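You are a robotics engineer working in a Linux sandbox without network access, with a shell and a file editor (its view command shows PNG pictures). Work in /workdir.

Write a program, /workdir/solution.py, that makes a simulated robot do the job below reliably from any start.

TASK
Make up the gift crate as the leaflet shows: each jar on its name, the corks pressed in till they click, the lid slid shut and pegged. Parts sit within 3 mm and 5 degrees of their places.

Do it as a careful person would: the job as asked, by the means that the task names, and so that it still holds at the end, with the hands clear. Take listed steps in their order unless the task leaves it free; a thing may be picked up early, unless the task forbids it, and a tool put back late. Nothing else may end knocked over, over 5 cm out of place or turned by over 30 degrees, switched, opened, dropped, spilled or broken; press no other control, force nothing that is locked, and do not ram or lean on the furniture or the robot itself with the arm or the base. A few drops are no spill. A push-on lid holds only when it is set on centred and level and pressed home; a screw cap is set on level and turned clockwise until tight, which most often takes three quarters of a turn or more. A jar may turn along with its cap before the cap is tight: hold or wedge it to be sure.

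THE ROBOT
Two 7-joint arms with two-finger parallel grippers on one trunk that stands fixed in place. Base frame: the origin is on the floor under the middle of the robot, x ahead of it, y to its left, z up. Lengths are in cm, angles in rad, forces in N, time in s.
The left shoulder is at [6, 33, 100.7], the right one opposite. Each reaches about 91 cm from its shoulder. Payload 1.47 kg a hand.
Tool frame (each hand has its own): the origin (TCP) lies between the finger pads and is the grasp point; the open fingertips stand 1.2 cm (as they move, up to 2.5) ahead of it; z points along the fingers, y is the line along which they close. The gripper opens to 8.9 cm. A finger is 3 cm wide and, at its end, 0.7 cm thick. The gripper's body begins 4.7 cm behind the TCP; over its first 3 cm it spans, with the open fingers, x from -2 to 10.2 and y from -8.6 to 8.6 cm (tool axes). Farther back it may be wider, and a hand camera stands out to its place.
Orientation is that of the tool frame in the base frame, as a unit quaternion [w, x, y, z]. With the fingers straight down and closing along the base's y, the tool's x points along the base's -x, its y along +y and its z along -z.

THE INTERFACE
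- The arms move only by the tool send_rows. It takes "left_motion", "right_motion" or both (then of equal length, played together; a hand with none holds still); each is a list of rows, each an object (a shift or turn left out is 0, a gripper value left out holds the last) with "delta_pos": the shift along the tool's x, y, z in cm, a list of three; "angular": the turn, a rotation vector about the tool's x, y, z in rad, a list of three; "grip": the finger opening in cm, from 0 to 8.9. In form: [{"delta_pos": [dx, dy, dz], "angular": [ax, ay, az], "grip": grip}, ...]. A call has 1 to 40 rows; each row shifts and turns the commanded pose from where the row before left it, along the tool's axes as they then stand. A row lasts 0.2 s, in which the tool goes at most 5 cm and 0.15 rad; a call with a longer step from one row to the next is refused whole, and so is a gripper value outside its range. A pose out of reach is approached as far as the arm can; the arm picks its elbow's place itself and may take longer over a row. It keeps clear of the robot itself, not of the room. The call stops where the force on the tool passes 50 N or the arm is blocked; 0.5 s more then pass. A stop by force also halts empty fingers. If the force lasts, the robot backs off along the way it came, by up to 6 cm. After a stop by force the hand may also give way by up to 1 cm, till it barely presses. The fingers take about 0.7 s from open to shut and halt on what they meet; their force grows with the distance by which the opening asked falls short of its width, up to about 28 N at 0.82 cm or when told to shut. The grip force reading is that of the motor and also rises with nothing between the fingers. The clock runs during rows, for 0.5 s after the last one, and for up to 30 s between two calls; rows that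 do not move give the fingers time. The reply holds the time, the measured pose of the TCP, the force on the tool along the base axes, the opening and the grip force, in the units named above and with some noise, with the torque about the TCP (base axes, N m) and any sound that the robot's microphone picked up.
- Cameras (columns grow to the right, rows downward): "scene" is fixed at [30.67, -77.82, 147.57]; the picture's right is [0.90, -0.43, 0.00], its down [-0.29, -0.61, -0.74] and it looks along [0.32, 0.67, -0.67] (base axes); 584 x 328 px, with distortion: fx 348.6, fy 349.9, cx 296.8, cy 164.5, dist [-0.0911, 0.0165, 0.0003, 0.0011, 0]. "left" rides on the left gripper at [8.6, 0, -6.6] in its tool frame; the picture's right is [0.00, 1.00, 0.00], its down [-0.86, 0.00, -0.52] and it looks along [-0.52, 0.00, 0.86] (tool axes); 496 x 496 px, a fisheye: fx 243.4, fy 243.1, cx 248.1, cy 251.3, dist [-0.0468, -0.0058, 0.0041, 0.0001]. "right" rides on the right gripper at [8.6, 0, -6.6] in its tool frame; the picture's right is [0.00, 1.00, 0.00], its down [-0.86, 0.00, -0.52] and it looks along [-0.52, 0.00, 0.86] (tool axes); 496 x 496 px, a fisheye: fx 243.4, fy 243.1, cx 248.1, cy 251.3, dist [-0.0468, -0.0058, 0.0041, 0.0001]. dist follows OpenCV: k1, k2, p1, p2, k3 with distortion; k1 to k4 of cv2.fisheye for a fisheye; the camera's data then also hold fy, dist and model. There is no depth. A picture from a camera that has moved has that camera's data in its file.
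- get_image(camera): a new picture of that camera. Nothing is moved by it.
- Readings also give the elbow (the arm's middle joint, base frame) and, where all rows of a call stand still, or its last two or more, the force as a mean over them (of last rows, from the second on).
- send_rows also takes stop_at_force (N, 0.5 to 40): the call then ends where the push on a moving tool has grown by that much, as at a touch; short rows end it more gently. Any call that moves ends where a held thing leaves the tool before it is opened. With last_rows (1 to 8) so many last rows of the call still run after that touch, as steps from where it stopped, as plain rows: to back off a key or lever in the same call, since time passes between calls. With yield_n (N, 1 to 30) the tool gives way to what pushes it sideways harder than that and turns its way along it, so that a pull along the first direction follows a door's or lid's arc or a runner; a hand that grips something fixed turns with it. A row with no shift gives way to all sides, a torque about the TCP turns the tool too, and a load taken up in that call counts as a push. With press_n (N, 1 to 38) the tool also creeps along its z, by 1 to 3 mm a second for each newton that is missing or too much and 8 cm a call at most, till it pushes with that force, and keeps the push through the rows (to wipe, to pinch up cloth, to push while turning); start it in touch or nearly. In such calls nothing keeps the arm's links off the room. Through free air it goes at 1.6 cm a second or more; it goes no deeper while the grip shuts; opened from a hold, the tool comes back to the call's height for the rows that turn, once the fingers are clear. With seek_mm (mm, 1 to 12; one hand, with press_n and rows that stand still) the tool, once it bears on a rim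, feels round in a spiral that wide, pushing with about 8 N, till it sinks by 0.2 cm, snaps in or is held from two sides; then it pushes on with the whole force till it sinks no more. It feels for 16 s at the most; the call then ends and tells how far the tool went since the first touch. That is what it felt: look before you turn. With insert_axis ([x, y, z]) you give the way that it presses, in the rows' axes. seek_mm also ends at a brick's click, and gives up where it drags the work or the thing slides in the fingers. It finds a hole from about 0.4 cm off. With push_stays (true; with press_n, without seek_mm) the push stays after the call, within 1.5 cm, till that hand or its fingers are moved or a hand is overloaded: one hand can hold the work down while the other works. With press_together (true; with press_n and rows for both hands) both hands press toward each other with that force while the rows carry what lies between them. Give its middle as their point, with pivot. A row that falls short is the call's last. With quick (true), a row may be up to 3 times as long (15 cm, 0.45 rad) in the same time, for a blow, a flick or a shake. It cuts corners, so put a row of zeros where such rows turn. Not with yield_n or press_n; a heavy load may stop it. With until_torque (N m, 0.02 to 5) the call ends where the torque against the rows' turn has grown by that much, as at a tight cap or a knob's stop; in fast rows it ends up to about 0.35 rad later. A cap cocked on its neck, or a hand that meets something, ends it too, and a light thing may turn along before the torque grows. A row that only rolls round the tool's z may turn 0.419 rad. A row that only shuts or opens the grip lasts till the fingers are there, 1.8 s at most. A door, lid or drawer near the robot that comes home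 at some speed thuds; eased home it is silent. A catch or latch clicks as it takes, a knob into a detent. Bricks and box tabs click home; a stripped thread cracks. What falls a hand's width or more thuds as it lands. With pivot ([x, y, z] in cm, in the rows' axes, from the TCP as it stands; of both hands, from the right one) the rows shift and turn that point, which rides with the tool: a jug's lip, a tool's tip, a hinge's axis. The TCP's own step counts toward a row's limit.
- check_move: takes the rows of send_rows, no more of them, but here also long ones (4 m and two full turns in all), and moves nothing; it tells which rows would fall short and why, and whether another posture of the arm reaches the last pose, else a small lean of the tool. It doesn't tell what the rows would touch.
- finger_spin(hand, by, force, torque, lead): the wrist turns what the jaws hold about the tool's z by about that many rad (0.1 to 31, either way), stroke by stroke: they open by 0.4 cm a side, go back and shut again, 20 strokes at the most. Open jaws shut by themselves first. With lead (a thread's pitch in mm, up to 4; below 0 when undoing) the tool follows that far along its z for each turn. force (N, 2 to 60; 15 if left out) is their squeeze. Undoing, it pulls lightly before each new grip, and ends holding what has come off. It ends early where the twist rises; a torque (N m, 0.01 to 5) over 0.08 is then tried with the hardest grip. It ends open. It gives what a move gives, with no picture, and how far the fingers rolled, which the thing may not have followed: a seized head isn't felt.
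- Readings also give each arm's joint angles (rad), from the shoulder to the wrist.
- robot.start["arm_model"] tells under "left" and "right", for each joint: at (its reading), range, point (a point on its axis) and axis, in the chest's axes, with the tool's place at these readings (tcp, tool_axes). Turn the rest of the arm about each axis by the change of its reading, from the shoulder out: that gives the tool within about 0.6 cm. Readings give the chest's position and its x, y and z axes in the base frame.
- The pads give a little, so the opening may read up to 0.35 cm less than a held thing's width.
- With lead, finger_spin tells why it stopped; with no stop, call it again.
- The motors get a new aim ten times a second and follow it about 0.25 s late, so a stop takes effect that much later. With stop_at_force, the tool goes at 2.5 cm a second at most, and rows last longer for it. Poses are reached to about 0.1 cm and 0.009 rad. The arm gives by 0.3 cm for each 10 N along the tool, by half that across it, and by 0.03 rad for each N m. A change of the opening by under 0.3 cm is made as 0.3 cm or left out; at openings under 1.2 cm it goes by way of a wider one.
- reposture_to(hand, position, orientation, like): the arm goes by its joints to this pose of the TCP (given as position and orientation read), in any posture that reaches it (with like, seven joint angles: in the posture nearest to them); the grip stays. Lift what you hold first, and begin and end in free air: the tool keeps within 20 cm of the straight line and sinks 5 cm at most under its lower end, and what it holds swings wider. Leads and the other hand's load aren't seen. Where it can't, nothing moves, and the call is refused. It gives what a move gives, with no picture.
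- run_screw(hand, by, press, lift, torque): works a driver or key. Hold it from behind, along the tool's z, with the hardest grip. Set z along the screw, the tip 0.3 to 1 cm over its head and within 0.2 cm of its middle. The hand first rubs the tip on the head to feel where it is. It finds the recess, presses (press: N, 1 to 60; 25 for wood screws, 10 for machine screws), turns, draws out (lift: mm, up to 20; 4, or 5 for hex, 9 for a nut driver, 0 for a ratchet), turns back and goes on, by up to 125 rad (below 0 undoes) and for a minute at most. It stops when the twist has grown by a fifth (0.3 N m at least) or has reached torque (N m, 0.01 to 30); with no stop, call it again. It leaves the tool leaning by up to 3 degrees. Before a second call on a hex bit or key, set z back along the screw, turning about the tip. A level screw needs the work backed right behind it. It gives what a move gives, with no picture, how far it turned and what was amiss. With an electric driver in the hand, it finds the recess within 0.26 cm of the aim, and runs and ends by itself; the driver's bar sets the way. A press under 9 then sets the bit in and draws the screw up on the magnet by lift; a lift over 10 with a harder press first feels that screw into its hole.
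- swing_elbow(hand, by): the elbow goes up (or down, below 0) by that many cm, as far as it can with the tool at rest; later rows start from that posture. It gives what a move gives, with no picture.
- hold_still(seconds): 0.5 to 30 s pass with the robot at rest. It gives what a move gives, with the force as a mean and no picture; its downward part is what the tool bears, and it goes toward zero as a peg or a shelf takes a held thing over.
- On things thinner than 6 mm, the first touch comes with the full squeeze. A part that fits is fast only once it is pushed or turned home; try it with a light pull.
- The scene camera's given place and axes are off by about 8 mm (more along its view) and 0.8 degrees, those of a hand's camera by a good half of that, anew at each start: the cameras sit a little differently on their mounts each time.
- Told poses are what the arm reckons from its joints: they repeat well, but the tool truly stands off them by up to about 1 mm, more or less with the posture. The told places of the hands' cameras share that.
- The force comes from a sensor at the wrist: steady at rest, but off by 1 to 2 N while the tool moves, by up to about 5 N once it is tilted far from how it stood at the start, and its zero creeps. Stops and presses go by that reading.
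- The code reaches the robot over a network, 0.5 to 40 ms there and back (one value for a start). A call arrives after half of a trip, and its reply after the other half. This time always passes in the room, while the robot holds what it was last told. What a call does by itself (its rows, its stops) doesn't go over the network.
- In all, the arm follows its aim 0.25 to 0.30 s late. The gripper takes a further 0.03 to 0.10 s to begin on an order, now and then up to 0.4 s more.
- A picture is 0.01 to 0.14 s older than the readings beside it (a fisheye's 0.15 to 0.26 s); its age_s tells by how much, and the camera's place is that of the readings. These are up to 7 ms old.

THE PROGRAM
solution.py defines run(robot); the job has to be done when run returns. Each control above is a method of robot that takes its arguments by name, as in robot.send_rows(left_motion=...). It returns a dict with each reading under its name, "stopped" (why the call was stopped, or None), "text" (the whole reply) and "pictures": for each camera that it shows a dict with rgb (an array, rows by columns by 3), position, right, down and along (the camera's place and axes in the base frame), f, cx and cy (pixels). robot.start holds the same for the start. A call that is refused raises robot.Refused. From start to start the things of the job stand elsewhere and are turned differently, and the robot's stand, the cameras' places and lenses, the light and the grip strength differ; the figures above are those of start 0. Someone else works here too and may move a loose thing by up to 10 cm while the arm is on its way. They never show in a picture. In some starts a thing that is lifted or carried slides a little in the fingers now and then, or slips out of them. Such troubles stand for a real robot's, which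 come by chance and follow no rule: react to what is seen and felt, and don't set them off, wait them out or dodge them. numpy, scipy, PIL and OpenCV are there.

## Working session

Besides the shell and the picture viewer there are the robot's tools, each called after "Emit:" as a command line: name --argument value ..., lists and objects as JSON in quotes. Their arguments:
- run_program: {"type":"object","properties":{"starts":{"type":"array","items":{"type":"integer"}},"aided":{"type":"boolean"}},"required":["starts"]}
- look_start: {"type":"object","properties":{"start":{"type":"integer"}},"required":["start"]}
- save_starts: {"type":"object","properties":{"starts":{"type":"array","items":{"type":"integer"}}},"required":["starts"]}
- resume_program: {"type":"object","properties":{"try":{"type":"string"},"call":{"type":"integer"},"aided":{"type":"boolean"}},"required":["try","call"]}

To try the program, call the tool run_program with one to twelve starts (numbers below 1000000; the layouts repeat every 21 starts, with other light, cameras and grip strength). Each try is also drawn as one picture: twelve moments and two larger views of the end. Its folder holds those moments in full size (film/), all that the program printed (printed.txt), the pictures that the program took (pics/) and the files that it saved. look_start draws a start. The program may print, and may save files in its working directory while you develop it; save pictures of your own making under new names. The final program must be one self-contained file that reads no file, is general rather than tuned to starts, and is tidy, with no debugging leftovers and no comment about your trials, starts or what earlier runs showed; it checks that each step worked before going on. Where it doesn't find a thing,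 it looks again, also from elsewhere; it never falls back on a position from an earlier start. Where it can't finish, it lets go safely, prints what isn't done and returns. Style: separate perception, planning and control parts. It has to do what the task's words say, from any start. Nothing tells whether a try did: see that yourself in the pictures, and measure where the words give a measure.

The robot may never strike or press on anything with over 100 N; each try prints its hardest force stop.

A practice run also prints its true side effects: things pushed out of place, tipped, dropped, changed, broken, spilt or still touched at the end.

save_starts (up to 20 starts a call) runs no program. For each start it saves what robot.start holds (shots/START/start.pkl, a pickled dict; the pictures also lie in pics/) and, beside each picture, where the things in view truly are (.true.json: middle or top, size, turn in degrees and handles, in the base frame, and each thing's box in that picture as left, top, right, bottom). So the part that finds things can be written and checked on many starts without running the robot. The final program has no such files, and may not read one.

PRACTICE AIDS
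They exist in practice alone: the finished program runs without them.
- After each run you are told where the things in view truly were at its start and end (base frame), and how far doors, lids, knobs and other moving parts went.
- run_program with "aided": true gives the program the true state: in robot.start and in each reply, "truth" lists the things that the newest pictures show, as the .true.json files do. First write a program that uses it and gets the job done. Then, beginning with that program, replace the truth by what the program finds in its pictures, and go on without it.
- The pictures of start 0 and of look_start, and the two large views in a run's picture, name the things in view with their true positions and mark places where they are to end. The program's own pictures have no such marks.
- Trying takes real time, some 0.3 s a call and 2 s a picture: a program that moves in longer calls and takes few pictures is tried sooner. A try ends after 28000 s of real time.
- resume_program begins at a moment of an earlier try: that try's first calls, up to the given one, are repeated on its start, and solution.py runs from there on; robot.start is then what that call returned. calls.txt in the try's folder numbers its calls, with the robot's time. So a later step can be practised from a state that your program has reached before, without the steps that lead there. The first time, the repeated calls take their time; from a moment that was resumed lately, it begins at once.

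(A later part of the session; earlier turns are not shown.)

```bash
cd /workdir; cat src/45_rescue.py src/35_scene.py src/55_survey.py
```

```text
def pinch_poses(frame, point, closings, width, depths):
    """Tool poses that have a point of a thing between the pads, as stacks of places, axes and costs.

    Flat sides that lie a little askew may also be met with level fingers.
    """
    ways = closings @ frame.R.T
    lines = [(y, y) for y in ways if abs(y[2]) < 0.8]
    if closings is not ACROSS:
        lines += [(y, unit(y * (1, 1, share))) for y in ways if 0.03 < abs(y[2]) < 0.5 for share in (0.5, 0.0)]
    if not lines:
        return None
    k, lean, depth, aside = np.array(list(product(range(len(lines)), PINCH_LEANS, depths, PAD_PLACES))).T
    true, ys = np.moveaxis(np.array(lines)[k.astype(int)], 1, 0)
    zs = unit(ys * ys[:, 2:] - UP)
    axes = np.stack([np.cross(ys, zs), ys, zs], -1) @ turn(lean[:, None] * (0, 1, 0))
    askew = np.abs((true * zs).sum(1))
    ahead = depth + askew * width / 2 - tip_ahead(width)
    p = frame(point) + axes[..., 2] * ahead[:, None] + axes[..., 0] * aside[:, None]
    lift = TABLE_TOP - 0.08 - (turned(hand_points(width), axes)[..., 2].min(1) + p[:, 2])
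    slant = np.abs(ys[:, 2]) * np.where(lift > -0.15, 7.0, 1.5)
    costs = 0.8 * np.abs(lean) + slant + 4.0 * askew + 0.3 * np.abs(aside) + 0.8 * (depths[0] - depth)
    return p + UP * np.clip(lift, 0.0, 0.2)[:, None], axes, costs


def plan_pinches(scene, thing, shift=0.0):
    """The ways to pinch a thing however it lies, the cheapest first."""
    frame, shape, pinches = thing.frame.shifted(shift), thing.shape, []
    rooms = [(cost, slack, Relief(scene.solids(without=thing), margin, TABLE_TOP - 0.12))
             for cost, slack, margin in ((0.0, GRASP_SLACK, 0.35), (0.8, 0.7, 0.1))]
    for base, point, closings, width, depths in shape.pinches:
        poses = pinch_poses(frame, point, closings, width, depths)
        if not poses:
            continue
        p, axes, costs = poses
        hull = (frame(shape.hull) - p[:, None]) @ axes
        fits = np.min([solid.gap(hull).min(1) for solid in hand_solids(width + 0.4)], 0) > 0
        for side in SIDES:
            twist = np.abs(wrap(np.arctan2(axes[:, 1, 0], axes[:, 0, 0]) - bearing(side, frame.p) / 2))
            untried = fits.copy()
            for cost, slack, relief in rooms:
                able = untried & can_take(side, relief, p, axes, hand_points(width, width + slack))
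                untried &= ~able
                pinches += [Option(base + cost + costs[k] + 0.25 * twist[k], side, width=width, opening=width + slack,
                                   grip=frame.inverse() @ Frame(p[k], axes[k])) for k in np.flatnonzero(able)]
    return sorted(pinches, key=lambda pinch: pinch.cost + 2.0 * thing.eluded(frame @ pinch.grip))


def plan_handover(shape, pinches, options):
    """A pinch for one hand, an option for the other to take the thing over by, and the frame that they meet in."""
    plans, takers = [], {option.side for option in options}
    for pinch, option in product([pinch for pinch in pinches if takers - {pinch.side}][:300], options):
        taker = pinch.grip.inverse() @ option.grip
        if option.side == pinch.side or taker.R[2, 2] > 0.5:
            continue
        points = taker(np.vstack([hand_points(option.width, option.opening) - back * UP for back in (0.0, 1.5, 4.0)]))
        gap = np.inf
        for solid in hand_solids(pinch.width) + hand_solids(pinch.opening):
            gap = min(gap, solid.gap(points).min()) if gap > 0.15 else gap
        if gap > 0.15:
            cost, meeting = plan_meeting(shape, pinch, option)
            if meeting:
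                plans.append((cost + pinch.cost + option.cost + 2.0 * max(0.0, 0.7 - gap), pinch, option, meeting))
        if len(plans) == 400:
            break
    return min(plans, key=lambda plan: plan[0])[1:] if plans else None


def plan_meeting(shape, *holds):
    """A frame for a thing in which each of two hands comes at it from its own side and from above, and its cost."""
    holds = sorted(holds, key=lambda hold: hold.side)
    left, right = (hold.grip.R[:, 2] for hold in holds)
    across = unit(right - left)
    ahead = unit(np.cross(across, (0.31, 0.57, 0.76)))
    spins = np.array(list(product(np.radians((0, -20, 20)), np.radians(np.arange(0, 360, 10)))))
    axes = Rotation.from_euler("ZY", spins).as_matrix() @ np.array([ahead, across, np.cross(ahead, across)])
    feet = MIDDLE * (1, 0, 0) - axes @ shape.sketch.middle
    points = np.vstack([shape.hull] + [hold.grip(hand_points(hold.opening)) for hold in holds])
    feet[:, 2] = TABLE_TOP + RIM + 2 * CARRY_GAP - turned(points, axes)[..., 2].min(1)
    costs = 0.5 * np.abs(spins[:, 0])
    for hold in holds:
        p, tool = feet + axes @ hold.grip.p, axes @ hold.grip.R
        forearm = turn_z(bearing(hold.side, MIDDLE)) @ (0.94, 0.0, -0.34) @ tool
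        twist = np.abs(np.arctan2(forearm[:, 1], forearm[:, 0]))
        able = (stretch(hold.side, p, tool) < MAX_STRETCH - 3) & (tool[:, 2, 2] < 0.1) & (twist < 2.3) & (forearm[:, 2] < 0.85)
        costs += np.where(able, 0.3 * twist ** 2 + 2.0 * np.abs(tool[:, 0, 2]) + tool[:, 2, 2], np.inf)
    best = costs.argmin()
    return costs[best], Frame(feet[best], axes[best]) if np.isfinite(costs[best]) else None


def plan_layout(scene, thing, pinch):
    """A frame in the open where a pinched thing can be let go, the same way up as it lay."""
    relief = Relief(scene.solids(without=thing), 1.8, TABLE_TOP - 1.0)
    points = np.vstack([thing.shape.hull, pinch.grip(hand_points(pinch.width, pinch.opening))])
    near = MIDDLE + (3.0, 12.0 if pinch.side == "left" else -12.0, 0.0)
    for spot, yaw in product(free_spots(scene, thing, near, 3.2), np.radians((0, 25, -25, 50, -50, 75, -75, 100, -100))):
        axes = turn_z(yaw) @ thing.frame.R
        frame = Frame(spot - axes @ thing.shape.sketch.middle, axes)
        frame = frame.raised(TABLE_TOP - frame(points)[:, 2].min())
        pose = frame @ pinch.grip
        if relief.room(frame(points)) > 0 and within_reach(pinch.side, pose.p, pose.R, RIM + 1):
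            return frame
    return None


def plan_shove(scene, thing):
    """The shortest way to draw a hemmed-in thing to where it can be pinched, or else the way to the most room."""
    solids, hull = scene.solids(without=thing), thing.frame(thing.shape.hull)
    tight, wide = Relief(solids, 0.0), Relief(solids, 1.2)
    room, free = min(tight.room(hull), 0.0), []
    for length in (0.5, 1.0, 1.6, 2.5):
        ways = [way for way in ring(length, 0.0, 8) if min(tight.room(hull + k * way) for k in (0.4, 0.7, 1.0)) > room - 0.2]
        counts = [len(plan_pinches(scene, thing, way)) for way in ways]
        if any(counts):
            return 1.3 * ways[np.argmax(counts)]
        free += ways
    return max(free, key=lambda way: np.minimum(wide.room((hull + way)[:, None]), 0.0).sum(), default=None)


class Thing:
    """A part of the kit and where it was last seen; once packed, it rides with the crate."""

    def __init__(self, name, shape, frame):
        self.name, self.shape = name, shape
        self.tried_grips = []    # tool poses from which it has not been got
        self.stand_at(frame)

    @property
    def packed(self):
        return self.carrier is not None

    @property
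    def frame(self):
        return self.carrier.frame @ self.local if self.packed else self.local

    @property
    def upright(self):
        return self.frame.tilt < 0.01

    @property
    def middle(self):
        return self.frame(self.shape.sketch.middle)

    def set(self, frame, carrier=None):
        self.carrier, self.lost = carrier, False
        self.local = carrier.frame.inverse() @ frame if carrier else frame

    def stand_at(self, frame):
        """Notes that it was found upright, in its stand if it has one."""
        self.set(frame)
        self.home, self.stand = frame, [solid.placed(frame) for solid in self.shape.stand]

    def eluded(self, pose):
        return any(np.linalg.norm(pose.p - other.p) < 0.8 and abs(pose.R[:, 1] @ other.R[:, 1]) > 0.98
                   for other in self.tried_grips)

    def solids(self):
        return [solid.placed(self.frame) for solid in self.shape.solids]


class Scene:
    """What is known of the table: the kit's parts and what else stands on it."""

    def __init__(self):
        self.things, self.fixtures = [], []
        self.crate = self.held = None

    def add(self, name, shape, frame):
        self.things.append(Thing(name, shape, frame))
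        return self.things[-1]

    def of(self, *shapes):
        return [thing for thing in self.things if thing.shape in shapes]

    def loose(self, *shapes):
        return [thing for thing in self.of(*shapes) if not thing.packed]

    def resting(self, without=None):
        return [thing for thing in self.things if thing not in (without, self.held) and not thing.lost]

    def solids(self, without=None):
        stands = [solid for thing in self.things for solid in thing.stand]
        return self.fixtures + stands + [solid for thing in self.resting(without) for solid in thing.solids()]

    def search(self, views, thing, centre):
        """How sure the views are that a lost thing lies near a point, any way up, and its frame."""
        stands = [solid for other in self.things for solid in other.stand]
        known = [(solid, ("label", "salt")) for solid in self.fixtures] + [(solid, ("olive",)) for solid in stands]
        known += [(solid, (other.shape.colour, "label")) for other in self.resting(thing) for solid in other.solids()]
        return find_anywhere(views, thing.shape, known, stands + self.fixtures, centre)

    def cork_on(self, jar):
        return next((cork for cork in self.of(CORK)
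                     if cork.packed and np.linalg.norm((cork.frame.p - jar.frame.p)[:2]) < 1.5), None)

    def spot(self, view, shape, centre, reach, yaws, count=1):
        """Where things of a shape that are lost or not known yet stand in a view, the surest first."""
        riders = [thing for thing in self.resting() if thing.packed and thing.carrier.lost]
        others = [thing for thing in self.resting() if thing not in riders]
        blockers = [solid for thing in others for solid in thing.solids()]
        found = []
        for score, frame in search(view, shape, TABLE_TOP + shape.lift, centre, reach, yaws, count + 2, blockers):
            if len(found) == count or score < shape.min_score:
                break
            if shape is not CRATE and any(crowds(shape, frame, other) for other in others):
                continue
            if shape in JARS.values() and jar_colour(view, frame, shape) != shape.colour:
                continue
            load = [solid.placed(frame @ thing.local) for thing in riders for solid in thing.shape.solids]
            fit = fit_standing(view, shape, frame, 0.6, blockers + load)
            if fit.share > 0.6 and fit.doubt[:2].max() < 0.2:
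                found.append(fit.frame)
        return found

    def lose_around_crate(self):
        """Loose things in the crate or in its way can't be counted on to have stayed when it has moved."""
        for thing in self.resting(self.crate):
            thing.lost = not thing.packed and crowds(CRATE, self.crate.frame, thing)

    def track(self, view, thing, reach=0.6):
        """Fits a thing anew near where it was; tells whether the view shows it there."""
        blockers = self.solids(thing) + (self.held.solids() if self.held else [])
        fit = fit_standing(view, thing.shape, thing.frame, reach, blockers)
        sure = fit.share > 0.62 and fit.count >= 15 and fit.doubt[:2].max() < (0.05 if thing is self.crate else 0.2)
        unmoved = fit.share > 0.45 and fit.count >= 10 and np.linalg.norm(fit.frame.p - thing.frame.p) < 0.2
        if sure:
            thing.set(fit.frame, thing.carrier)
        return sure or (unmoved and not thing.packed and thing.shape not in (CRATE, LID))

    def review(self, view, thing):
        """Tracks a thing and notes what the view shows to be gone from its place; tells whether all is still there."""
        thing.lost = not self.track(view, thing)
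        near = [other for other in self.resting(thing) if np.linalg.norm(other.frame.p - view.eye.p) < 35]
        gone = [other for other in near if not other.packed and other.shape.width > 1
                and is_gone(view, other.shape, other.frame, self.solids(other))]
        for other in gone:
            other.lost = True
        return not (thing.lost or gone)


def footprint(shape, frame):
    plan = shape.plan + np.sign(shape.plan) * (0.0, 0.8 * (shape.width < 1))
    return frame(np.c_[plan, np.zeros(len(plan))])[:, :2].astype(np.float32)


def crowds(shape, frame, thing):
    """Whether a shape at this frame would share its place with a thing."""
    plans = footprint(shape, frame), footprint(thing.shape, thing.frame)
    return cv2.intersectConvexConvex(*plans)[0] > 0.25 * min(map(cv2.contourArea, plans))
# ======================================================================================
# Looking around: moves the cameras and keeps the scene up to date
# ======================================================================================

LOOKOUTS = [("right", 70, -5), ("right", 57, -6), ("right", 58, -32), ("right", 76, -36), ("right", 58, -46),
            ("left", 58, 18), ("left", 74, 20), ("left", 62, 34), ("left", 80, 34), ("left", 84, 8)]


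class Surveyor:
    def __init__(self, arms, scene):
        self.arms, self.scene = arms, scene
        self.views = {}

    def find(self, shape, near, count=1, yaw=0.0):
        """Frames of things of a shape, looked for from one lookout after another, the nearest first."""
        yaws = (0.0,) if shape.round else yaw + np.radians(np.arange(-45, 46, 2.5))
        lookouts = sorted(LOOKOUTS, key=lambda lookout: np.hypot(*(np.array(lookout[1:]) - near[:2])))
        for turned_by, (side, x, y) in product((None, 0.7), lookouts):
            key, point = (turned_by, side, x, y), np.array([x, y, TABLE_TOP])
            if key not in self.views:
                self.views[key] = self.arms.use(side).look_at(point, 27.0 if shape.radius > 13 else 24.0, turned_by)
            for frame in self.scene.spot(self.views[key], shape, point, 17.0, yaws, count):
                yield frame
                count -= 1
            if not count:
                return
        raise Mishap(f"a {shape.colour} part is nowhere to be seen")

    def seek(self, thing, point):
        """Looks at a point from several sides; gives the likeliest pose of a lost thing near it, and its score."""
        scene, hand = self.scene, self.arms.nearer(point)
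        ahead = bearing(hand.side, point)
        views = [hand.look_at(point, 20.0)] + [hand.look_at(point, 17.0, ahead + yaw, 7.0) for yaw in (-1.5, 0.0, 1.5)]
        for other in scene.resting():
            if other.shape.round and np.linalg.norm(other.frame.p - point) < 12:
                scene.track(views[0], other, 1.0)
        return scene.search(views, thing, point)

    def find_fallen(self, thing):
        """Finds a thing that may lie any way up, beginning where it was lost."""
        last, best = thing.middle, (0.0, None)
        places = sorted((np.array([x, y, 0.0]) for _, x, y in LOOKOUTS), key=lambda place: np.hypot(*(place - last)[:2]))
        for place in [last] + places:
            point = np.r_[place[:2], TABLE_TOP + 2.5]
            for _ in range(3):
                score, frame = self.seek(thing, point)
                point, before = frame(thing.shape.sketch.middle), point
                if score < 0.08 or np.linalg.norm(point - before) < 5.0:
                    break
            best = max(best, (score, frame), key=lambda found: found[0])
            if best[0] > 0.17:
                break
        need(best[0] > 0.08, f"the {thing.name} is nowhere to be seen")
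        thing.set(best[1])

    def glance(self, thing, hand=None):
        """Looks at a thing from above, and notes whether it or a neighbour has gone."""
        hand = self.arms.use(hand.side) if hand else self.arms.nearer(thing.frame.p)
        self.scene.review(hand.look_at(thing.frame.p, 22.0), thing)

    def locate(self, thing, hand=None):
        """Makes sure where a thing is, and finds again whatever has gone from its place."""
        scene, crate = self.scene, self.scene.crate
        if not thing.lost:
            self.glance(thing, hand)
        if not crate.lost and not scene.held and any(other.lost for other in scene.things):
            self.glance(crate)
        if crate.lost:
            self.views = {}
            scene.lose_around_crate()
            crate.set(next(self.find(CRATE, crate.frame.p, 1, crate.frame.yaw)))
            scene.lose_around_crate()
        for other in scene.things:
            if other.lost and not scene.held:
                self.find_fallen(other)

    def check_hold(self, hand):
        """Sees whether what a hand carries has slid in its fingers; only the lid shows well to its own camera."""
        thing, blockers = self.scene.held, self.scene.solids()
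        if thing.shape is LID:
            view = hand.look()
        else:
            watcher = self.arms.other(hand)
            pose = side_viewpoint(self.scene, watcher.side, hand.pose, thing.frame.p)
            if not pose:
                return
            view = watcher.look(pose, WIDE_OPEN)
            blockers += [solid.placed(hand.pose).grown(0.15) for solid in gripper_solids(hand.opening)]
        fit = fit_held(view, thing.shape, thing.frame, hand.pose, blockers)
        slide = np.linalg.norm(fit.frame(thing.shape.underside) - thing.frame(thing.shape.underside), axis=1).max()
        if fit.share > 0.6 and fit.doubt[2] < 0.05 and slide > 0.25:
            hand.hold = hand.pose.inverse() @ fit.frame
            thing.set(fit.frame)

    def calibrate(self, side):
        """Finds how the camera sits on the hand, and how high the hand truly is over the table."""
        hand, crate = self.arms.use(side), self.scene.crate
        yaws, views, frames = np.radians(np.arange(-140, -39, 3)), [], []
        for k in range(6):
            view = hand.look(calibration_poses(side, crate.frame.p + UP)[k - 1]) if k else hand.look_at(crate.frame.p, 28.0)
            for _, frame in search(view, CRATE, TABLE_TOP, crate.frame.p, 12.0 if k else 20.0, yaws):
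                fit = fit_floating(view, frame)
                if fit.share > 0.75 and fit.count > 150:
                    views, frames = views + [view], frames + [fit.frame]
                    crate.set(Frame.upright(*fit.frame.p[:2], TABLE_TOP, fit.frame.yaw))
        need(len(views) >= 5, "the crate is in too few views")
        _, frame, share = calibrate(views, frames)
        need(share > 0.7, "the crate moved between the views")
        touch = need(plan_touch(side, frame((0.0, -6.8, RIM)), frame.yaw + np.pi / 2), "the crate is out of reach")
        touch = touch.shifted(touch.R[:, 0] * 1.5 * (touch.R[2, 0] > 0.01))
        hand.travel(touch.raised(2.0), grip=0.0)
        felt = hand.creep(touch.raised(0.5)) and not hand.creep(touch.raised(-0.6), 3.0, 0.08)
        table = frame.p[2] + hand.pose.p[2] - touch.p[2]
        hand.move(touch.raised(3.0))
        need(felt, "the crate's rim is not where it was seen")
        hand.mount_error, frame, share = calibrate(views, [frame] * len(views), table)
        hand.height_error += table - TABLE_TOP
        hand.aimed = hand.pose
        crate.set(Frame.upright(*frame.p[:2], TABLE_TOP, frame.yaw))

    def survey(self):
        """Finds the leaflet, which is in the arms' way, and every part of the kit."""
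        scene, self.views = self.scene, {}
        scene.things, scene.fixtures = [scene.crate], []
        for height, yaw in ((30.0, 0.0), (34.0, -0.4), (26.0, 0.4)):
            foot = find_leaflet(self.arms.use("left").look_at(scene.crate.frame.p, height, yaw, 1.0))
            if foot:
                scene.fixtures = [solid.placed(foot) for solid in leaflet_solids()]
                break
        names = sorted(CELLS, key=lambda name: name == "salt")    # glare can make any jar look white
        parts = [(f"{name} jar", JARS[name], (76 if name in BACK_ROW else 70, 24), 1, 0.0) for name in names]
        parts += [("cork", CORK, (58, 22), 4, 0.0), ("lid", LID, (76, -36), 1, -np.pi / 2),
                  ("long divider", LONG_DIVIDER, (57, -6), 1, -np.pi / 2),
                  ("short divider", SHORT_DIVIDER, (58, -32), 3, 0.0), ("peg", PEG, (58, -46), 2, 0.0)]
        for name, shape, near, count, yaw in parts:
            for frame in self.find(shape, near, count, yaw):
                scene.add(name, shape, frame)
```

```bash
cd /workdir; cat src/50_control.py; grep -n "^def \|^class " src/40_planning.py; cat dev/rs.py dev/force.py dev/log.py
```

```text
# ======================================================================================
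# Control
# ======================================================================================

class Mishap(Exception):
    """A try at a step went wrong; the step may be tried again."""


def need(result, otherwise):
    if not result:
        raise Mishap(otherwise)
    return result


class Hand:
    """Moves one arm and keeps its latest readings."""

    def __init__(self, robot, side, scene):
        self.robot, self.side, self.scene = robot, side, scene
        self.reply = robot.start
        self.mount_error = np.zeros(6)
        self.height_error = 0.0
        self.hold = None         # the frame of what it carries, in the tool frame
        self.held_width = 0.0
        self.clicks = 0          # how many clicks were heard during its moves
        self.aimed = self.pose   # the commanded pose, which the next rows go on from

    def reading(self, name):
        return self.reply[f"{self.side}_{name}"]

    @property
    def pose(self):
        w, x, y, z = self.reading("orientation")
        return Frame(self.reading("position"), Rotation.from_quat([x, y, z, w]).as_matrix()).raised(-self.height_error)

    @property
    def opening(self):
        return max(0.0, float(self.reading("grip_width")))

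    def call(self, control, **arguments):
        try:
            self.reply = getattr(self.robot, control)(**arguments)
        except self.robot.Refused as refusal:
            raise Mishap(f"a move of the {self.side} arm was refused: {refusal}") from refusal
        self.aimed = self.pose
        self.clicks += bool(re.search(r"heard:.*(snap|click)", self.reply["text"]))
        if self.hold:
            self.follow_load()

    def follow_load(self):
        thing = self.scene.held
        thing.set(self.pose @ self.hold)
        told = f"({self.side} hand): the held thing left" in (self.reply["stopped"] or "")
        if told or self.opening < max(self.held_width - 0.5, 0.12):
            thing.lost, self.hold, self.scene.held = True, None, None
            raise Mishap(f"the {thing.name} slipped out of the fingers")

    def send(self, rows, goal=None, **options):
        """Plays the rows, which lead to the goal if one is given; tells whether they ran to their end."""
        for first in range(0, len(rows), 40):
            self.call("send_rows", **{f"{self.side}_motion": rows[first:first + 40]}, **options)
            if self.reply["stopped"]:
                return False
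        if goal and np.linalg.norm(goal.p - self.pose.p) < 0.3:
            self.aimed = pose_between(goal, self.pose, 0.25, self.side)
        return True

    def rows_through(self, poses, pace, turn_pace=0.135):
        """Rows from the present pose through the given ones, easing in and out of each leg."""
        rows, here = [], self.aimed
        for goal in poses:
            start, span = here, pose_numbers(goal, self.side) - pose_numbers(here, self.side)
            length = max(np.linalg.norm(span[:3]) / pace, np.linalg.norm(span[3:]) / turn_pace)
            count = int(np.ceil(length)) + (2 if length > 1 else 0) or 1
            weights = np.minimum(1.0, np.minimum(np.arange(count) + 1, count - np.arange(count)) / 2.5)
            for share in np.cumsum(weights) / weights.sum():
                there = pose_between(start, goal, share, self.side)
                step = here.inverse() @ there
                rows.append({"delta_pos": step.p.tolist(), "angular": turn_vector(step.R).tolist()})
                here = there
        return rows

    def move(self, *poses, pace=4.0, grip=None):
        """Goes through the poses; what it is left short by, as after a push, is made up for."""
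        for legs in (poses, poses[-1:]):
            rows = self.rows_through(legs, pace) + [{}, {}]
            if grip is not None:
                rows[0]["grip"] = float(grip)
            need(self.send(rows, poses[-1]), f"the {self.side} arm was stopped")
            if not 0.3 < np.linalg.norm(self.pose.p - poses[-1].p) < 3.5 or np.linalg.norm(self.reading("wrist_force")) > 8:
                break

    def back_off(self, length):
        self.move(self.aimed.shifted(-length * self.aimed.R[:, 2]), pace=1.5)

    def close_on(self, plan):
        """Shuts the fingers; tells whether they hold something as wide as planned, and else opens them again."""
        self.grip(0.0)
        if self.reply["stopped"]:
            self.grip(0.0)
        holds = abs(self.opening - plan.width) < min(0.35, plan.width / 2)
        if not holds:
            self.grip(plan.opening)
        return holds

    def rise(self, height, pace=1.0):
        self.move(self.aimed.raised(height), pace=pace)

    def points(self, *openings):
        """The edges of the gripper and of its load, in the tool frame."""
        points = hand_points(self.opening, *openings)
        if self.hold:
            load = self.hold(self.scene.held.shape.hull)
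            points = np.vstack([points, load, load + SAG * UP])
        return points

    def head_for(self, goal, grip=None):
        """Goes to a pose over everything that stands in the way; tells whether the arm got there."""
        points = self.points() if grip is None else self.points(grip)
        *lift, goal = route(self.scene, self.side, self.pose, goal, points)
        if grip is not None and lift and self.opening < grip - 0.3:
            self.move(lift.pop(0))
        self.move(*lift, goal, pace=2.5 if self.hold else 4.0, grip=grip)
        return np.linalg.norm(self.pose.p - goal.p) < 0.6

    def travel(self, goal, grip=None):
        """Goes to a pose; an arm that falls short of it tries again from a fresh posture."""
        if not self.head_for(goal, grip):
            self.head_for(PARKED[self.side])
            self.reposture(PARKED[self.side])
            need(self.head_for(goal, grip), f"the {self.side} arm falls short")

    def creep(self, goal, force=5.0, pace=0.3, turn_pace=0.04):
        """Goes slowly till it is there or touches something; tells whether it got there."""
        return self.send(self.rows_through([goal], pace, turn_pace) + [{}], goal, stop_at_force=force)

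    def press(self, force, seconds=2.0, drag=None, **options):
        """Pushes straight down with a force, then drags sideways if asked; starts in touch or nearly."""
        rows = [{} for _ in range(int(seconds / 0.2))]
        if drag is not None:
            rows += self.rows_through([self.aimed.shifted(drag)], 0.08) + [{}, {}]
        self.send(rows, press_n=force, insert_axis=(-self.pose.R[2]).tolist(), **options)

    def grip(self, opening):
        self.send([{"grip": float(opening)}, {}], self.aimed)

    def reposture(self, pose):
        """Goes to a pose with the elbow up and the shoulder well inside its range."""
        sign = 1 if self.side == "right" else -1
        ahead = bearing(self.side, pose.p)
        like = [sign * ahead, 0.4, 0.0, 1.8, 0.0, 0.9, sign * wrap(ahead - tool_angles(pose.R)[0])]
        x, y, z, w = Rotation.from_matrix(pose.R).as_quat()
        self.call("reposture_to", hand=self.side, position=pose.raised(self.height_error).p.tolist(),
                  orientation=[w, x, y, z], like=like)

    @property
    def contorted(self):
        """Whether the arm has drifted into a posture that costs it reach, as with its wrist bent backwards."""
        joints = self.reading("joint angles")
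        return joints[5] < 0.1 or abs(joints[4]) > 1.8 or abs(joints[2]) > 1.5

    def park(self):
        there = np.linalg.norm(self.pose.p - PARKED[self.side].p) < 2 or self.head_for(PARKED[self.side])
        if self.contorted or not there:
            self.reposture(PARKED[self.side])

    def look(self, pose=None, grip=None):
        """A view from as near a pose as the arm gets."""
        if pose:
            self.head_for(pose, grip)
        picture = self.robot.get_image(camera=self.side)["pictures"][self.side]
        return View(picture, self.pose.p, self.opening, self.mount_error)

    def look_at(self, point, height=22.0, yaw=None, back=0.0):
        pose = viewpoint(self.scene, self.side, self.points(0.0, WIDE_OPEN), point, height, yaw, back)
        return self.look(pose, None if self.hold else WIDE_OPEN)


class Arms:
    """The two hands, which mostly work one at a time."""

    def __init__(self, robot, scene):
        self.hands = {side: Hand(robot, side, scene) for side in SIDES}

    def other(self, hand):
        return next(other for other in self.hands.values() if other is not hand)

    def use(self, side):
        """The hand on one side, with the other one out of its way."""
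        hand = self.hands[side]
        self.other(hand).park()
        if hand.contorted and not hand.hold:
            hand.park()
        return hand

    def nearer(self, point):
        return self.use("left" if point[1] > 4 else "right")
19:class Relief:
38:def tool_at(tips, axes, opening):
43:def within_reach(side, p, axes, rise=0.0):
50:def viewpoint(scene, side, points, point, height, yaw=None, back=0.0):
66:def side_viewpoint(scene, side, tool, point):
80:def calibration_poses(side, point):
93:def hand_points(*openings):
98:def pose_between(a, b, share, side):
104:def pose_numbers(pose, side):
110:def route(scene, side, start, goal, points):
125:class Option:
133:class Berth:
168:def source_berth(scene, thing, frame):
172:def grip_cost(lean, shift, depth, deepest):
178:def plan_transfer(source, target, depths):
193:def round_option(cost, side, shape, lean, shift, depth, yaw, put):
201:def plan_move(scene, thing, target, depths):
217:def round_options(target, depths):
230:def rigid_options(scene, thing, grips, journeys, width, opening):
246:def way_out(axes):
251:def can_take(side, relief, p, axes, points):
260:def plan_taking(scene, thing, options):
272:def edge_grips(top, yaws, width, depth, leans=LEANS[:8]):
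278:def divider_options(scene, divider, seat):
297:def plan_lid(scene, lid):
305:def plan_touch(side, tips, yaw):
314:def plan_drag(scene):
348:def plan_press(scene, thing, opening, way):
377:def free_spots(scene, thing, near, radius):
RESUME[0]=('027_start77',327)
def ex(job):
    jar=job.scene.of(JARS['pepper'])[0]; top=job.measure_jar(jar); s=1
    for force in (4,4,3):
        for w in ((0.6,0,0),(0,0.6,0),(-0.6,0,0),(0,-0.6,0)):
            way=job.crate.frame.R@np.array(w,float); a=jar.local.p.copy(); c=job.crate.frame.p.copy()
            hand=job.bear_on(top,2.4,way); hand.press(force,1.0,way); F=np.array(hand.reading('wrist_force')); hand.rise(3.0)
            job.measure_jar(jar); _print(force,w[:2],'moved',(jar.local.p-a)[:2],'F %.1f %.1f'%(np.hypot(*F[:2]),F[2]),'crate %.2f'%np.linalg.norm(job.crate.frame.p-c))
EXPERIMENT[0]=ex
# practice: lets things fall 0.5-6 s after they are lifted; a part that can't be recovered is skipped
import os
RNG=np.random.default_rng(int(os.getcwd().split('start')[-1])+1000*int(os.path.basename(os.getcwd())[:3]))
ODDS={'fit_divider':0.35,'pack_jar':0.6,'set_cork':0.6,'start_lid':0.5,'set_peg':0.6}
ARMED=[False]; DUE=[None]; SPAN=[0.5,6.0]
_close=Hand.close_on
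def close_on(h,plan):
    r=_close(h,plan)
    if r and ARMED[0]: ARMED[0]=False; DUE[0]=LAST[0]['time_s']+max(RNG.uniform(*SPAN),RNG.uniform(*SPAN))
    return r
Hand.close_on=close_on
_send=Hand.send
def send(h,rows,goal=None,**o):
    if not h.hold and not h.scene.held and not ARMED[0] and 'close_on' not in where(): DUE[0]=None
    if h.hold and DUE[0] is not None and not o:
        k=max(0,int((DUE[0]-LAST[0]['time_s'])/0.2)-1)
        if k<len(rows):
            DUE[0]=None; rows=[dict(r) for r in rows[:k+3]]; rows[k]['grip']=h.opening+0.7; name=h.scene.held.name
            try: _send(h,rows+[{}],None); _send(h,[{'grip':0.0},{},{},{}],None)
            finally: log('DROP',name,'call',NCALL[0],h.pose.p)
            raise Mishap('the forced drop left it in the fingers')
    return _send(h,rows,goal,**o)
Hand.send=send
_attempt=DevJob.attempt
def attempt(s,what,step,*a):
    if step==s.let_go: return _attempt(s,what,step,*a)
    ARMED[0]=RNG.random()<ODDS.get(step.__name__,0); DUE[0]=None
    try: ok=_attempt(s,what,step,*a)
    except (IndexError,ValueError) as e:
        log('ERROR',traceback.format_exc()); ok=False
    if not ok:
        log('GAVEUP',what,step.__name__); _print('gave up',what)
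        if step.__name__ not in ('pack_jar','centre_jar','set_cork','press_cork','set_peg'): return False
        s.scene.things=[t for t in s.scene.things if not t.lost]
    return True
DevJob.attempt=attempt
def print(*a,**k):
    if 'file' in k: return _print(*a,**k)
    log('PRINT',*a)
    if 'Trouble' not in str(a[0]): _print(*a)
# dev wrappers: log every call, keep every picture
import pickle,time,inspect,traceback
np.set_printoptions(precision=2,suppress=True,linewidth=170)
LOG=open('log.txt','w'); PICS=open('data.pkl','wb'); NP=[0]; TRUTH=[None]; NCALL=[0]; LAST=[None]
def log(*a): print(*a,file=LOG,flush=True)
_print=print
def print(*a,**k):
    _print(*a,**k)
    if 'file' not in k: log('PRINT',*a)
def where():
    return '>'.join([f'{f.function}:{f.lineno}' if f.function not in('send','call','attempt','run','wrapped') else '' for f in inspect.stack(0)[2:9] if f.function not in('send','call','attempt','run','wrapped','<module>','_run_code')][::-1])
def things(o):
    t=o.get('truth'); return None if t is None else (t if isinstance(t,list) else t['things'])
class Spy:
    def __init__(s,r): s.r=r; s.start=r.start; s.Refused=r.Refused; s.job=None
    def get_image(s,camera):
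        o=s.r.get_image(camera=camera); NCALL[0]+=1; h=s.job.arms.hands[camera]; sc=s.job.scene
        pic=dict(o['pictures'][camera]); pic['rgb']=cv2.imencode('.png',np.ascontiguousarray(pic['rgb']))[1]
        pickle.dump(dict(n=NP[0],side=camera,pic=pic,p=h.pose.p,opening=h.opening,err=h.mount_error,truth=things(o),where=where(),
            hold=None if not h.hold else (sc.held.name,h.hold.p,h.hold.R),state=state(s.job),things=[(t.name,t.frame.p,t.frame.R,t.packed) for t in sc.things]),PICS); PICS.flush()
        x=''
        if things(o):
            TRUTH[0]=things(o)
            h=next((q for q in s.job.arms.hands.values() if q.hold),h)
            if h.hold:
                c=sc.held.frame([0,0,np.mean([0,sc.held.shape.heights[1]])])
                T=[t for t in things(o) if sc.held.name in t['name']]
                if T: t=min(T,key=lambda t:np.linalg.norm(t['centre']-c)); x=f"held {sc.held.name} off {(t['centre']-c)@turn_z(h.pose.yaw)} tilt {t.get('tilt')}"
        log(f'#{NCALL[0]} PIC {NP[0]} {camera[0]} {where()}',x); NP[0]+=1
        return o
    def __getattr__(s,n):
        def f(**k):
            try: o=getattr(s.r,n)(**k)
            except s.Refused as e:
                log('REFUSED',n,{a:np.round(b,2) if a in('position','orientation','like') else b for a,b in k.items() if 'motion' not in a},e); raise
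            NCALL[0]+=1; LAST[0]=o
            if n=='check_move': log(f'#{NCALL[0]} check',o['text']); return o
            side=k.get('hand') or ('left' if 'left_motion' in k else 'right')
            w,x,y,z=o[side+'_orientation']; a=np.degrees(tool_angles(Rotation.from_quat([x,y,z,w]).as_matrix()))
            extra=' '.join(l for l in o['text'].split('\n') if any(q in l.lower() for q in('sound','click','thud','heard','seek','felt','sank','short of')))
            log(f"#{NCALL[0]} {o['time_s']:.0f}s {side[0]} {where()} p{np.array(o[side+'_position'])} a{np.round(a)} F{np.array(o[side+'_wrist_force'])} w{o[side+'_grip_width']} g{o[side+'_grasp_force']} J{np.round(o[side+'_joint angles'],1)}",o['stopped'] or '',extra)
            return o
        return f
def wrap_fn(name,show):
    fn=globals()[name]
    def wrapped(*a,**k):
        t=time.process_time(); r=fn(*a,**k); log('  ',name,show(r,*a),'%.1fs'%(time.process_time()-t)); return r
    globals()[name]=wrapped
def dg(x): return int(round(np.degrees(x)))
def opt(o): return o and f'{o.side} c{o.cost:.1f} w{o.width:.1f}/{o.opening:.1f} {o.grip.p} z{o.grip.R[:,2]} y{o.grip.R[:,1]}'
wrap_fn('plan_move',lambda r,*a:f'{opt(r[0])} to {r[0] and r[0].journey[-1].p} halfway {r[1]}')
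wrap_fn('plan_taking',lambda o,*a:f'{opt(o)} of {len(a[2])}')
wrap_fn('plan_pinches',lambda r,*a:f'{len(r)} {opt(r[0]) if r else ""}')
wrap_fn('plan_handover',lambda r,*a:r and f'{opt(r[0])} -> {opt(r[1])} at {r[2].p}')
wrap_fn('plan_layout',lambda r,*a:r and r.p)
wrap_fn('plan_shove',lambda r,*a:r)
wrap_fn('find_anywhere',lambda r,*a:f'score {r[0]:.2f} {r[1](a[1].sketch.middle)} tilt {dg(r[1].tilt)}')
_find=Surveyor.find_fallen
def find_fallen(s,t):
    _find(s,t); T=[u for u in TRUTH[0] or [] if t.name in u['name']]; u=T and min(T,key=lambda u:np.linalg.norm(u['centre']-t.middle))
    log('FOUND',t.name,'pic',NP[0]-4,t.middle,'crate',s.scene.crate.frame.local(t.middle),'tilt',dg(t.frame.tilt),u and f"true {u.get('tilt')} err {t.middle-u['centre']}")
Surveyor.find_fallen=find_fallen
wrap_fn('plan_press',lambda o,*a:o and f'{o.side} c{o.cost:.1f} ln{dg(o.lean)} y{dg(o.yaw)} {a[3:]} b{o.behind}')
wrap_fn('calibrate',lambda r,*a:f'{r[0][:3]} {np.degrees(r[0][3:])} {r[1].p} sh{r[2]:.2f} {a[2:]}')
_Fit=Fit
class Fit(_Fit):
    def __init__(s,views,shape,frame,*a,**k):
        _Fit.__init__(s,views,shape,frame,*a,**k); x=''
        if TRUTH[0] and shape is not CORK and s.frame.tilt<0.01:
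            c=s.frame([0.4 if shape is CRATE else 0,0,shape.heights[1]/2]); t=min(TRUTH[0],key=lambda t:np.linalg.norm(t['centre']-c)); x=f"{t['name']} err {(c-t['centre'])[:2]}"
        log(f'   fit {shape.colour}{shape.radius:.0f} {s.frame.p} y{np.degrees(s.frame.yaw):.1f} t{np.degrees(s.frame.tilt):.1f} moved {s.frame.p-frame.p} n{s.count} sh{s.share:.2f} dbt{s.doubt.max():.2f}',x)
def state(job):
    sc=job.scene; F=lambda f:None if f is None else (f.p,f.R); SO=lambda L:[(F(s.frame),s.half,s.round) for s in L]
    return dict(things=[(t.name,F(t.local),t.packed,t.lost,SO(t.stand)) for t in sc.things],fixtures=SO(sc.fixtures),base=job.base.name,
        held=sc.things.index(sc.held) if sc.held else None,origin=F(job.origin),
        hands={k:(h.mount_error,h.height_error,F(h.pose),F(h.hold),h.opening) for k,h in job.arms.hands.items()})
def shape_of(n): return {'crate':CRATE,'cork':CORK,'lid':LID,'long divider':LONG_DIVIDER,'short divider':SHORT_DIVIDER,'peg':PEG}.get(n) or JARS[n.split()[0]]
def restore(job,st):
    sc=job.scene; SO=lambda L:[Solid(Frame(*f),h,r) for f,h,r in L]; sc.things=[sc.crate]; sc.fixtures=SO(st['fixtures'])
    for n,f,packed,lost,stand in st['things']:
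        t=sc.crate if n=='crate' else sc.add(n,shape_of(n),Frame())
        t.local,t.carrier,t.lost,t.stand=Frame(*f),sc.crate if packed else None,lost,SO(stand)
        t.home=t.frame
        if n==st['base']: job.base=t
    for k,h in job.arms.hands.items(): h.mount_error,h.height_error=st['hands'][k][:2]; h.aimed=h.pose
class DevJob(Job):
    first=0; last=999; skip=False
    def steps(s):
        s.all=Job.steps(s); return s.all[s.first:s.last]
    def let_go(s):
        s.note(); Job.let_go(s)
    def note(s):
        pickle.dump(dict(call=NCALL[0],step=s.k,state=state(s)),STATES); STATES.flush(); log('STEP',s.k,s.all[s.k][0],'after call',NCALL[0])
    def attempt(s,what,step,*a):
        if step!=s.let_go: s.k=s.k+1 if hasattr(s,'k') else s.first; s.note()
        return Job.attempt(s,what,step,*a)
def verdict(T):
    if not T: return
    log('TRUTH',[{k:v for k,v in t.items() if k not in('box','size','handles')} for t in T])
    c=[t for t in T if 'crate' in t['name']][0]; F=Frame.upright(*c['centre'][:2],74,np.radians(c['yaw']))@Frame((-0.4,0,0))
    J=[np.linalg.norm((F.local(np.array(t['centre']))-CELLS[t['name'].split()[0]])[:2])+(9 if t['tilt']>3 else 0) for t in T if 'jar' in t['name']]
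    L=[F.local(np.array(t['centre'])) for t in T if 'sliding' in t['name'] or 'peg' in t['name']]
    print('VERDICT jars',len(J),'max %.2f'%max(J),'lid,pegs',*[np.round(l,1) for l in L])
STATES=open('states.pkl','wb')
RESUME=[None]; EXPERIMENT=[None]
def run(robot):
    spy=Spy(robot); job=spy.job=DevJob(spy)
    if RESUME[0]:
        folder,call=RESUME[0][:2]
        with open('/workdir/runs/'+folder+'/states.pkl','rb') as f:
            while True:
                d=pickle.load(f)
                if d['call']==call: break
        restore(job,d['state']); job.first=d['step']; NCALL[0]=call
        if len(RESUME[0])>2: job.last=RESUME[0][2]
    try: EXPERIMENT[0](job) if EXPERIMENT[0] else job.run()
    except Exception as e:
        log(traceback.format_exc())
        try:
            for s in SIDES: spy.get_image(s)
        except Exception: pass
        print('FAILED',repr(e),traceback.extract_tb(e.__traceback__)[-1].name,'call',NCALL[0])
    try: verdict(things(robot.get_image(camera='right')))
    except Exception as e: _print('no verdict',repr(e))
    print('cpu %.0f pics %d calls %d'%(time.process_time(),NP[0],NCALL[0]))
```

```bash
cd /workdir; diff -ru src_v2 src | head -220
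```

```text
diff -ru src_v2/30_perception.py src/30_perception.py
--- src_v2/30_perception.py	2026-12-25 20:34:21.643511222 +0000
+++ src/30_perception.py	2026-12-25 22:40:37.472901657 +0000
@@ -277,9 +277,12 @@
                    Frame(frame(shape.sketch.middle)), shape.silhouette)
     if shape.round:
         frame = snap(view, shape.contours, frame, Frame(frame.p), [(0, reach, 0.07), (1, reach, 0.07)], blockers)
-    elif shape is LID:
-        frame = snap(view, shape.contours, frame, frame, [(0, 1.5, 0.07)], blockers)
-    return Fit([view], shape, frame, sliding(shape), blockers, (2, 2) if shape.round else (9, 5, 3, 2))
+        return Fit([view], shape, frame, sliding(shape), blockers, (2, 2))
+    starts = [frame]
+    if shape in (CRATE, LID):    # their long sides fit just as well when they are off lengthwise
+        slid = snap(view, shape.contours, frame, frame, [(0, 2.1, 0.07)], blockers)
+        starts = [slid] if np.linalg.norm(slid.p - frame.p) < 0.2 else [frame, slid]
+    return max((Fit([view], shape, start, sliding(shape), blockers) for start in starts), key=lambda fit: fit.count)
 
 
 def fit_held(view, shape, frame, tool, blockers):
diff -ru src_v2/35_scene.py src/35_scene.py
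--- src_v2/35_scene.py	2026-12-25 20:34:21.643537992 +0000
+++ src/35_scene.py	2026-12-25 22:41:19.316776783 +0000
@@ -76,14 +76,16 @@
         return next((cork for cork in self.of(CORK)
                      if cork.packed and np.linalg.norm((cork.frame.p - jar.frame.p)[:2]) < 1.5), None)
 
-    def spot(self, view, shape, centre, reach, yaws, count=1, without=None):
-        """Where things of a shape that aren't known yet stand in a view, the surest first."""
-        riders = [thing for thing in self.things if without and thing.carrier is without]
-        others = [thing for thing in self.resting(without) if thing not in riders]
+    def spot(self, view, shape, centre, reach, yaws, count=1):
+        """Where things of a shape that are lost or not known yet stand in a view, the surest first."""
+        riders = [thing for thing in self.resting() if thing.packed and thing.carrier.lost]
+        others = [thing for thing in self.resting() if thing not in riders]
         blockers = [solid for thing in others for solid in thing.solids()]
         found = []
         for score, frame in search(view, shape, TABLE_TOP + shape.lift, centre, reach, yaws, count + 2, blockers):
-            if len(found) == count or score < shape.min_score or any(crowds(shape, frame, other) for other in others):
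+            if len(found) == count or score < shape.min_score:
+                break
+            if shape is not CRATE and any(crowds(shape, frame, other) for other in others):
                 continue
             if shape in JARS.values() and jar_colour(view, frame, shape) != shape.colour:
                 continue
@@ -93,6 +95,11 @@
                 found.append(fit.frame)
         return found
 
+    def lose_around_crate(self):
+        """Loose things in the crate or in its way can't be counted on to have stayed when it has moved."""
+        for thing in self.resting(self.crate):
+            thing.lost = not thing.packed and crowds(CRATE, self.crate.frame, thing)
+
     def track(self, view, thing, reach=0.6):
         """Fits a thing anew near where it was; tells whether the view shows it there."""
         blockers = self.solids(thing) + (self.held.solids() if self.held else [])
diff -ru src_v2/40_planning.py src/40_planning.py
--- src_v2/40_planning.py	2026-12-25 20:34:21.643525882 +0000
+++ src/40_planning.py	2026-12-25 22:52:50.600486389 +0000
@@ -348,16 +348,23 @@
 def plan_press(scene, thing, opening, way):
     """Sets the fingertips on a thing's top, to press it down and perhaps draw it along a way.
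 
-    Leaning fingers bear with their rear corner, which goes as near the middle as the walls allow.
+    Leaning fingers bear with their rear corners, which go as near the middle as the walls allow.
+    A thing that is drawn tips rather than slides unless they bear on its trailing side.
     """
+    def cost(side, lean, yaw, behind):
+        ahead, aside, _ = unit(way) @ turn_z(yaw)
+        trailing = ahead * (behind - 3.0 * (lean == 0 and ahead < 0)) + abs(aside) * (opening / 2 + 0.5)
+        return (lean + 0.4 * abs(behind - 1.5 * (lean == 0)) + 1.5 * max(0.0, 1.0 - trailing) * way.any()
+                + 0.1 * abs(yaw - bearing(side, top) / 2) + 0.02 * abs(bearing(side, top)))
+
     hull, points = thing.frame(thing.shape.hull), hand_points(opening)
     crest = hull[hull[:, 2] > hull[:, 2].max() - 0.1]
     top = np.r_[(crest.min(0) + crest.max(0))[:2] / 2, crest[:, 2].max()]
     relief = Relief(scene.solids(thing), 0.2)
-    options = [Option(lean + 0.4 * abs(behind - 1.5 * (lean == 0)) + 0.1 * abs(yaw - bearing(side, top) / 2)
-                      + 0.02 * abs(bearing(side, top)), side, yaw=yaw, lean=lean, behind=behind)
-               for side, lean, yaw, behind in product(SIDES, LEANS[:8], YAWS[::2], (0.2, 0.6, 1.0, 1.5, 2.0, 2.6))
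-               if behind <= 1.0 or lean < 0.2]
+    stances = [(lean, behind) for lean, behind in product(LEANS[:8], (-0.7, -0.3, 0.2, 0.6, 1.0, 1.5, 2.0, 2.6))
+               if (behind <= 1.0 or lean < 0.2) and (behind > 0 or lean > 0)]
+    options = [Option(cost(side, lean, yaw, behind), side, yaw=yaw, lean=lean, behind=behind)
+               for side, yaw, (lean, behind) in product(SIDES, YAWS[::2], stances)]
     for option in sorted(options, key=lambda o: o.cost):
         axes = tool_axes(option.yaw, option.lean)
         option.pose = tool_at(top + 1.5 * axes[:, 0] - option.behind * turn_z(option.yaw)[:, 0], axes, opening)
diff -ru src_v2/55_survey.py src/55_survey.py
--- src_v2/55_survey.py	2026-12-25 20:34:21.643443772 +0000
+++ src/55_survey.py	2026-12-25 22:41:19.318582903 +0000
@@ -11,7 +11,7 @@
         self.arms, self.scene = arms, scene
         self.views = {}
 
-    def find(self, shape, near, count=1, yaw=0.0, without=None):
+    def find(self, shape, near, count=1, yaw=0.0):
         """Frames of things of a shape, looked for from one lookout after another, the nearest first."""
         yaws = (0.0,) if shape.round else yaw + np.radians(np.arange(-45, 46, 2.5))
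         lookouts = sorted(LOOKOUTS, key=lambda lookout: np.hypot(*(np.array(lookout[1:]) - near[:2])))
@@ -19,7 +19,7 @@
             key, point = (turned_by, side, x, y), np.array([x, y, TABLE_TOP])
             if key not in self.views:
                 self.views[key] = self.arms.use(side).look_at(point, 27.0 if shape.radius > 13 else 24.0, turned_by)
-            for frame in self.scene.spot(self.views[key], shape, point, 17.0, yaws, count, without):
+            for frame in self.scene.spot(self.views[key], shape, point, 17.0, yaws, count):
                 yield frame
                 count -= 1
             if not count:
@@ -63,14 +63,16 @@
         scene, crate = self.scene, self.scene.crate
         if not thing.lost:
             self.glance(thing, hand)
-        lost = [other for other in scene.things if other.lost and other is not crate and not scene.held]
-        if lost and not crate.lost:
+        if not crate.lost and not scene.held and any(other.lost for other in scene.things):
             self.glance(crate)
         if crate.lost:
             self.views = {}
-            crate.set(next(self.find(CRATE, crate.frame.p, 1, crate.frame.yaw, crate)))
-        for other in lost:
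-            self.find_fallen(other)
+            scene.lose_around_crate()
+            crate.set(next(self.find(CRATE, crate.frame.p, 1, crate.frame.yaw)))
+            scene.lose_around_crate()
+        for other in scene.things:
+            if other.lost and not scene.held:
+                self.find_fallen(other)
 
     def check_hold(self, hand):
         """Sees whether what a hand carries has slid in its fingers; only the lid shows well to its own camera."""
diff -ru src_v2/60_job.py src/60_job.py
--- src_v2/60_job.py	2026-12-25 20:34:21.643550052 +0000
+++ src/60_job.py	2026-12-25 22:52:50.602135949 +0000
@@ -5,7 +5,7 @@
 SET_DOWN_OFFSETS = list(product(np.arange(-0.75, 0.8, 0.25), repeat=2))
 CORK_OFFSETS = list(product((-0.15, 0.0, 0.15), repeat=2))
 JAR_DEPTHS, CORK_DEPTHS, PEG_DEPTHS = (1.4, 1.1, 0.9, 0.7), (1.0, 0.8, 0.6), (1.2, 1.0, 0.7)
-JAR_TOLERANCE = 0.14
+JAR_TOLERANCE = 0.12
 TRIES = 6
 
 
@@ -180,7 +180,7 @@
         hand.press(4.0, 1.0, way)
         hand.rise(3.0)
 
-    def bear_on(self, thing, opening, way=0.0):
+    def bear_on(self, thing, opening, way=0.0 * UP):
         """Sets the fingertips of a hand on a thing's top; gives the hand."""
         plan = need(plan_press(self.scene, thing, opening, way), f"no way to get at the {thing.name}")
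         hand = self.arms.use(plan.side)
@@ -261,7 +261,7 @@
         for count in range(5):
             top = self.measure_jar(jar)
             lag, way = drag - way, self.crate.frame(CELLS[name]) - jar.frame.p
-            if np.linalg.norm(way) < JAR_TOLERANCE * (1 + 0.15 * count):
+            if np.linalg.norm(way) < JAR_TOLERANCE * (1 + 0.2 * count):
                 return
             drag = way + (np.clip(lag + 0.7 * way, -0.3, 0.3) if count else 0.1 * unit(way))
             self.shove(top, drag, 2.4)
```

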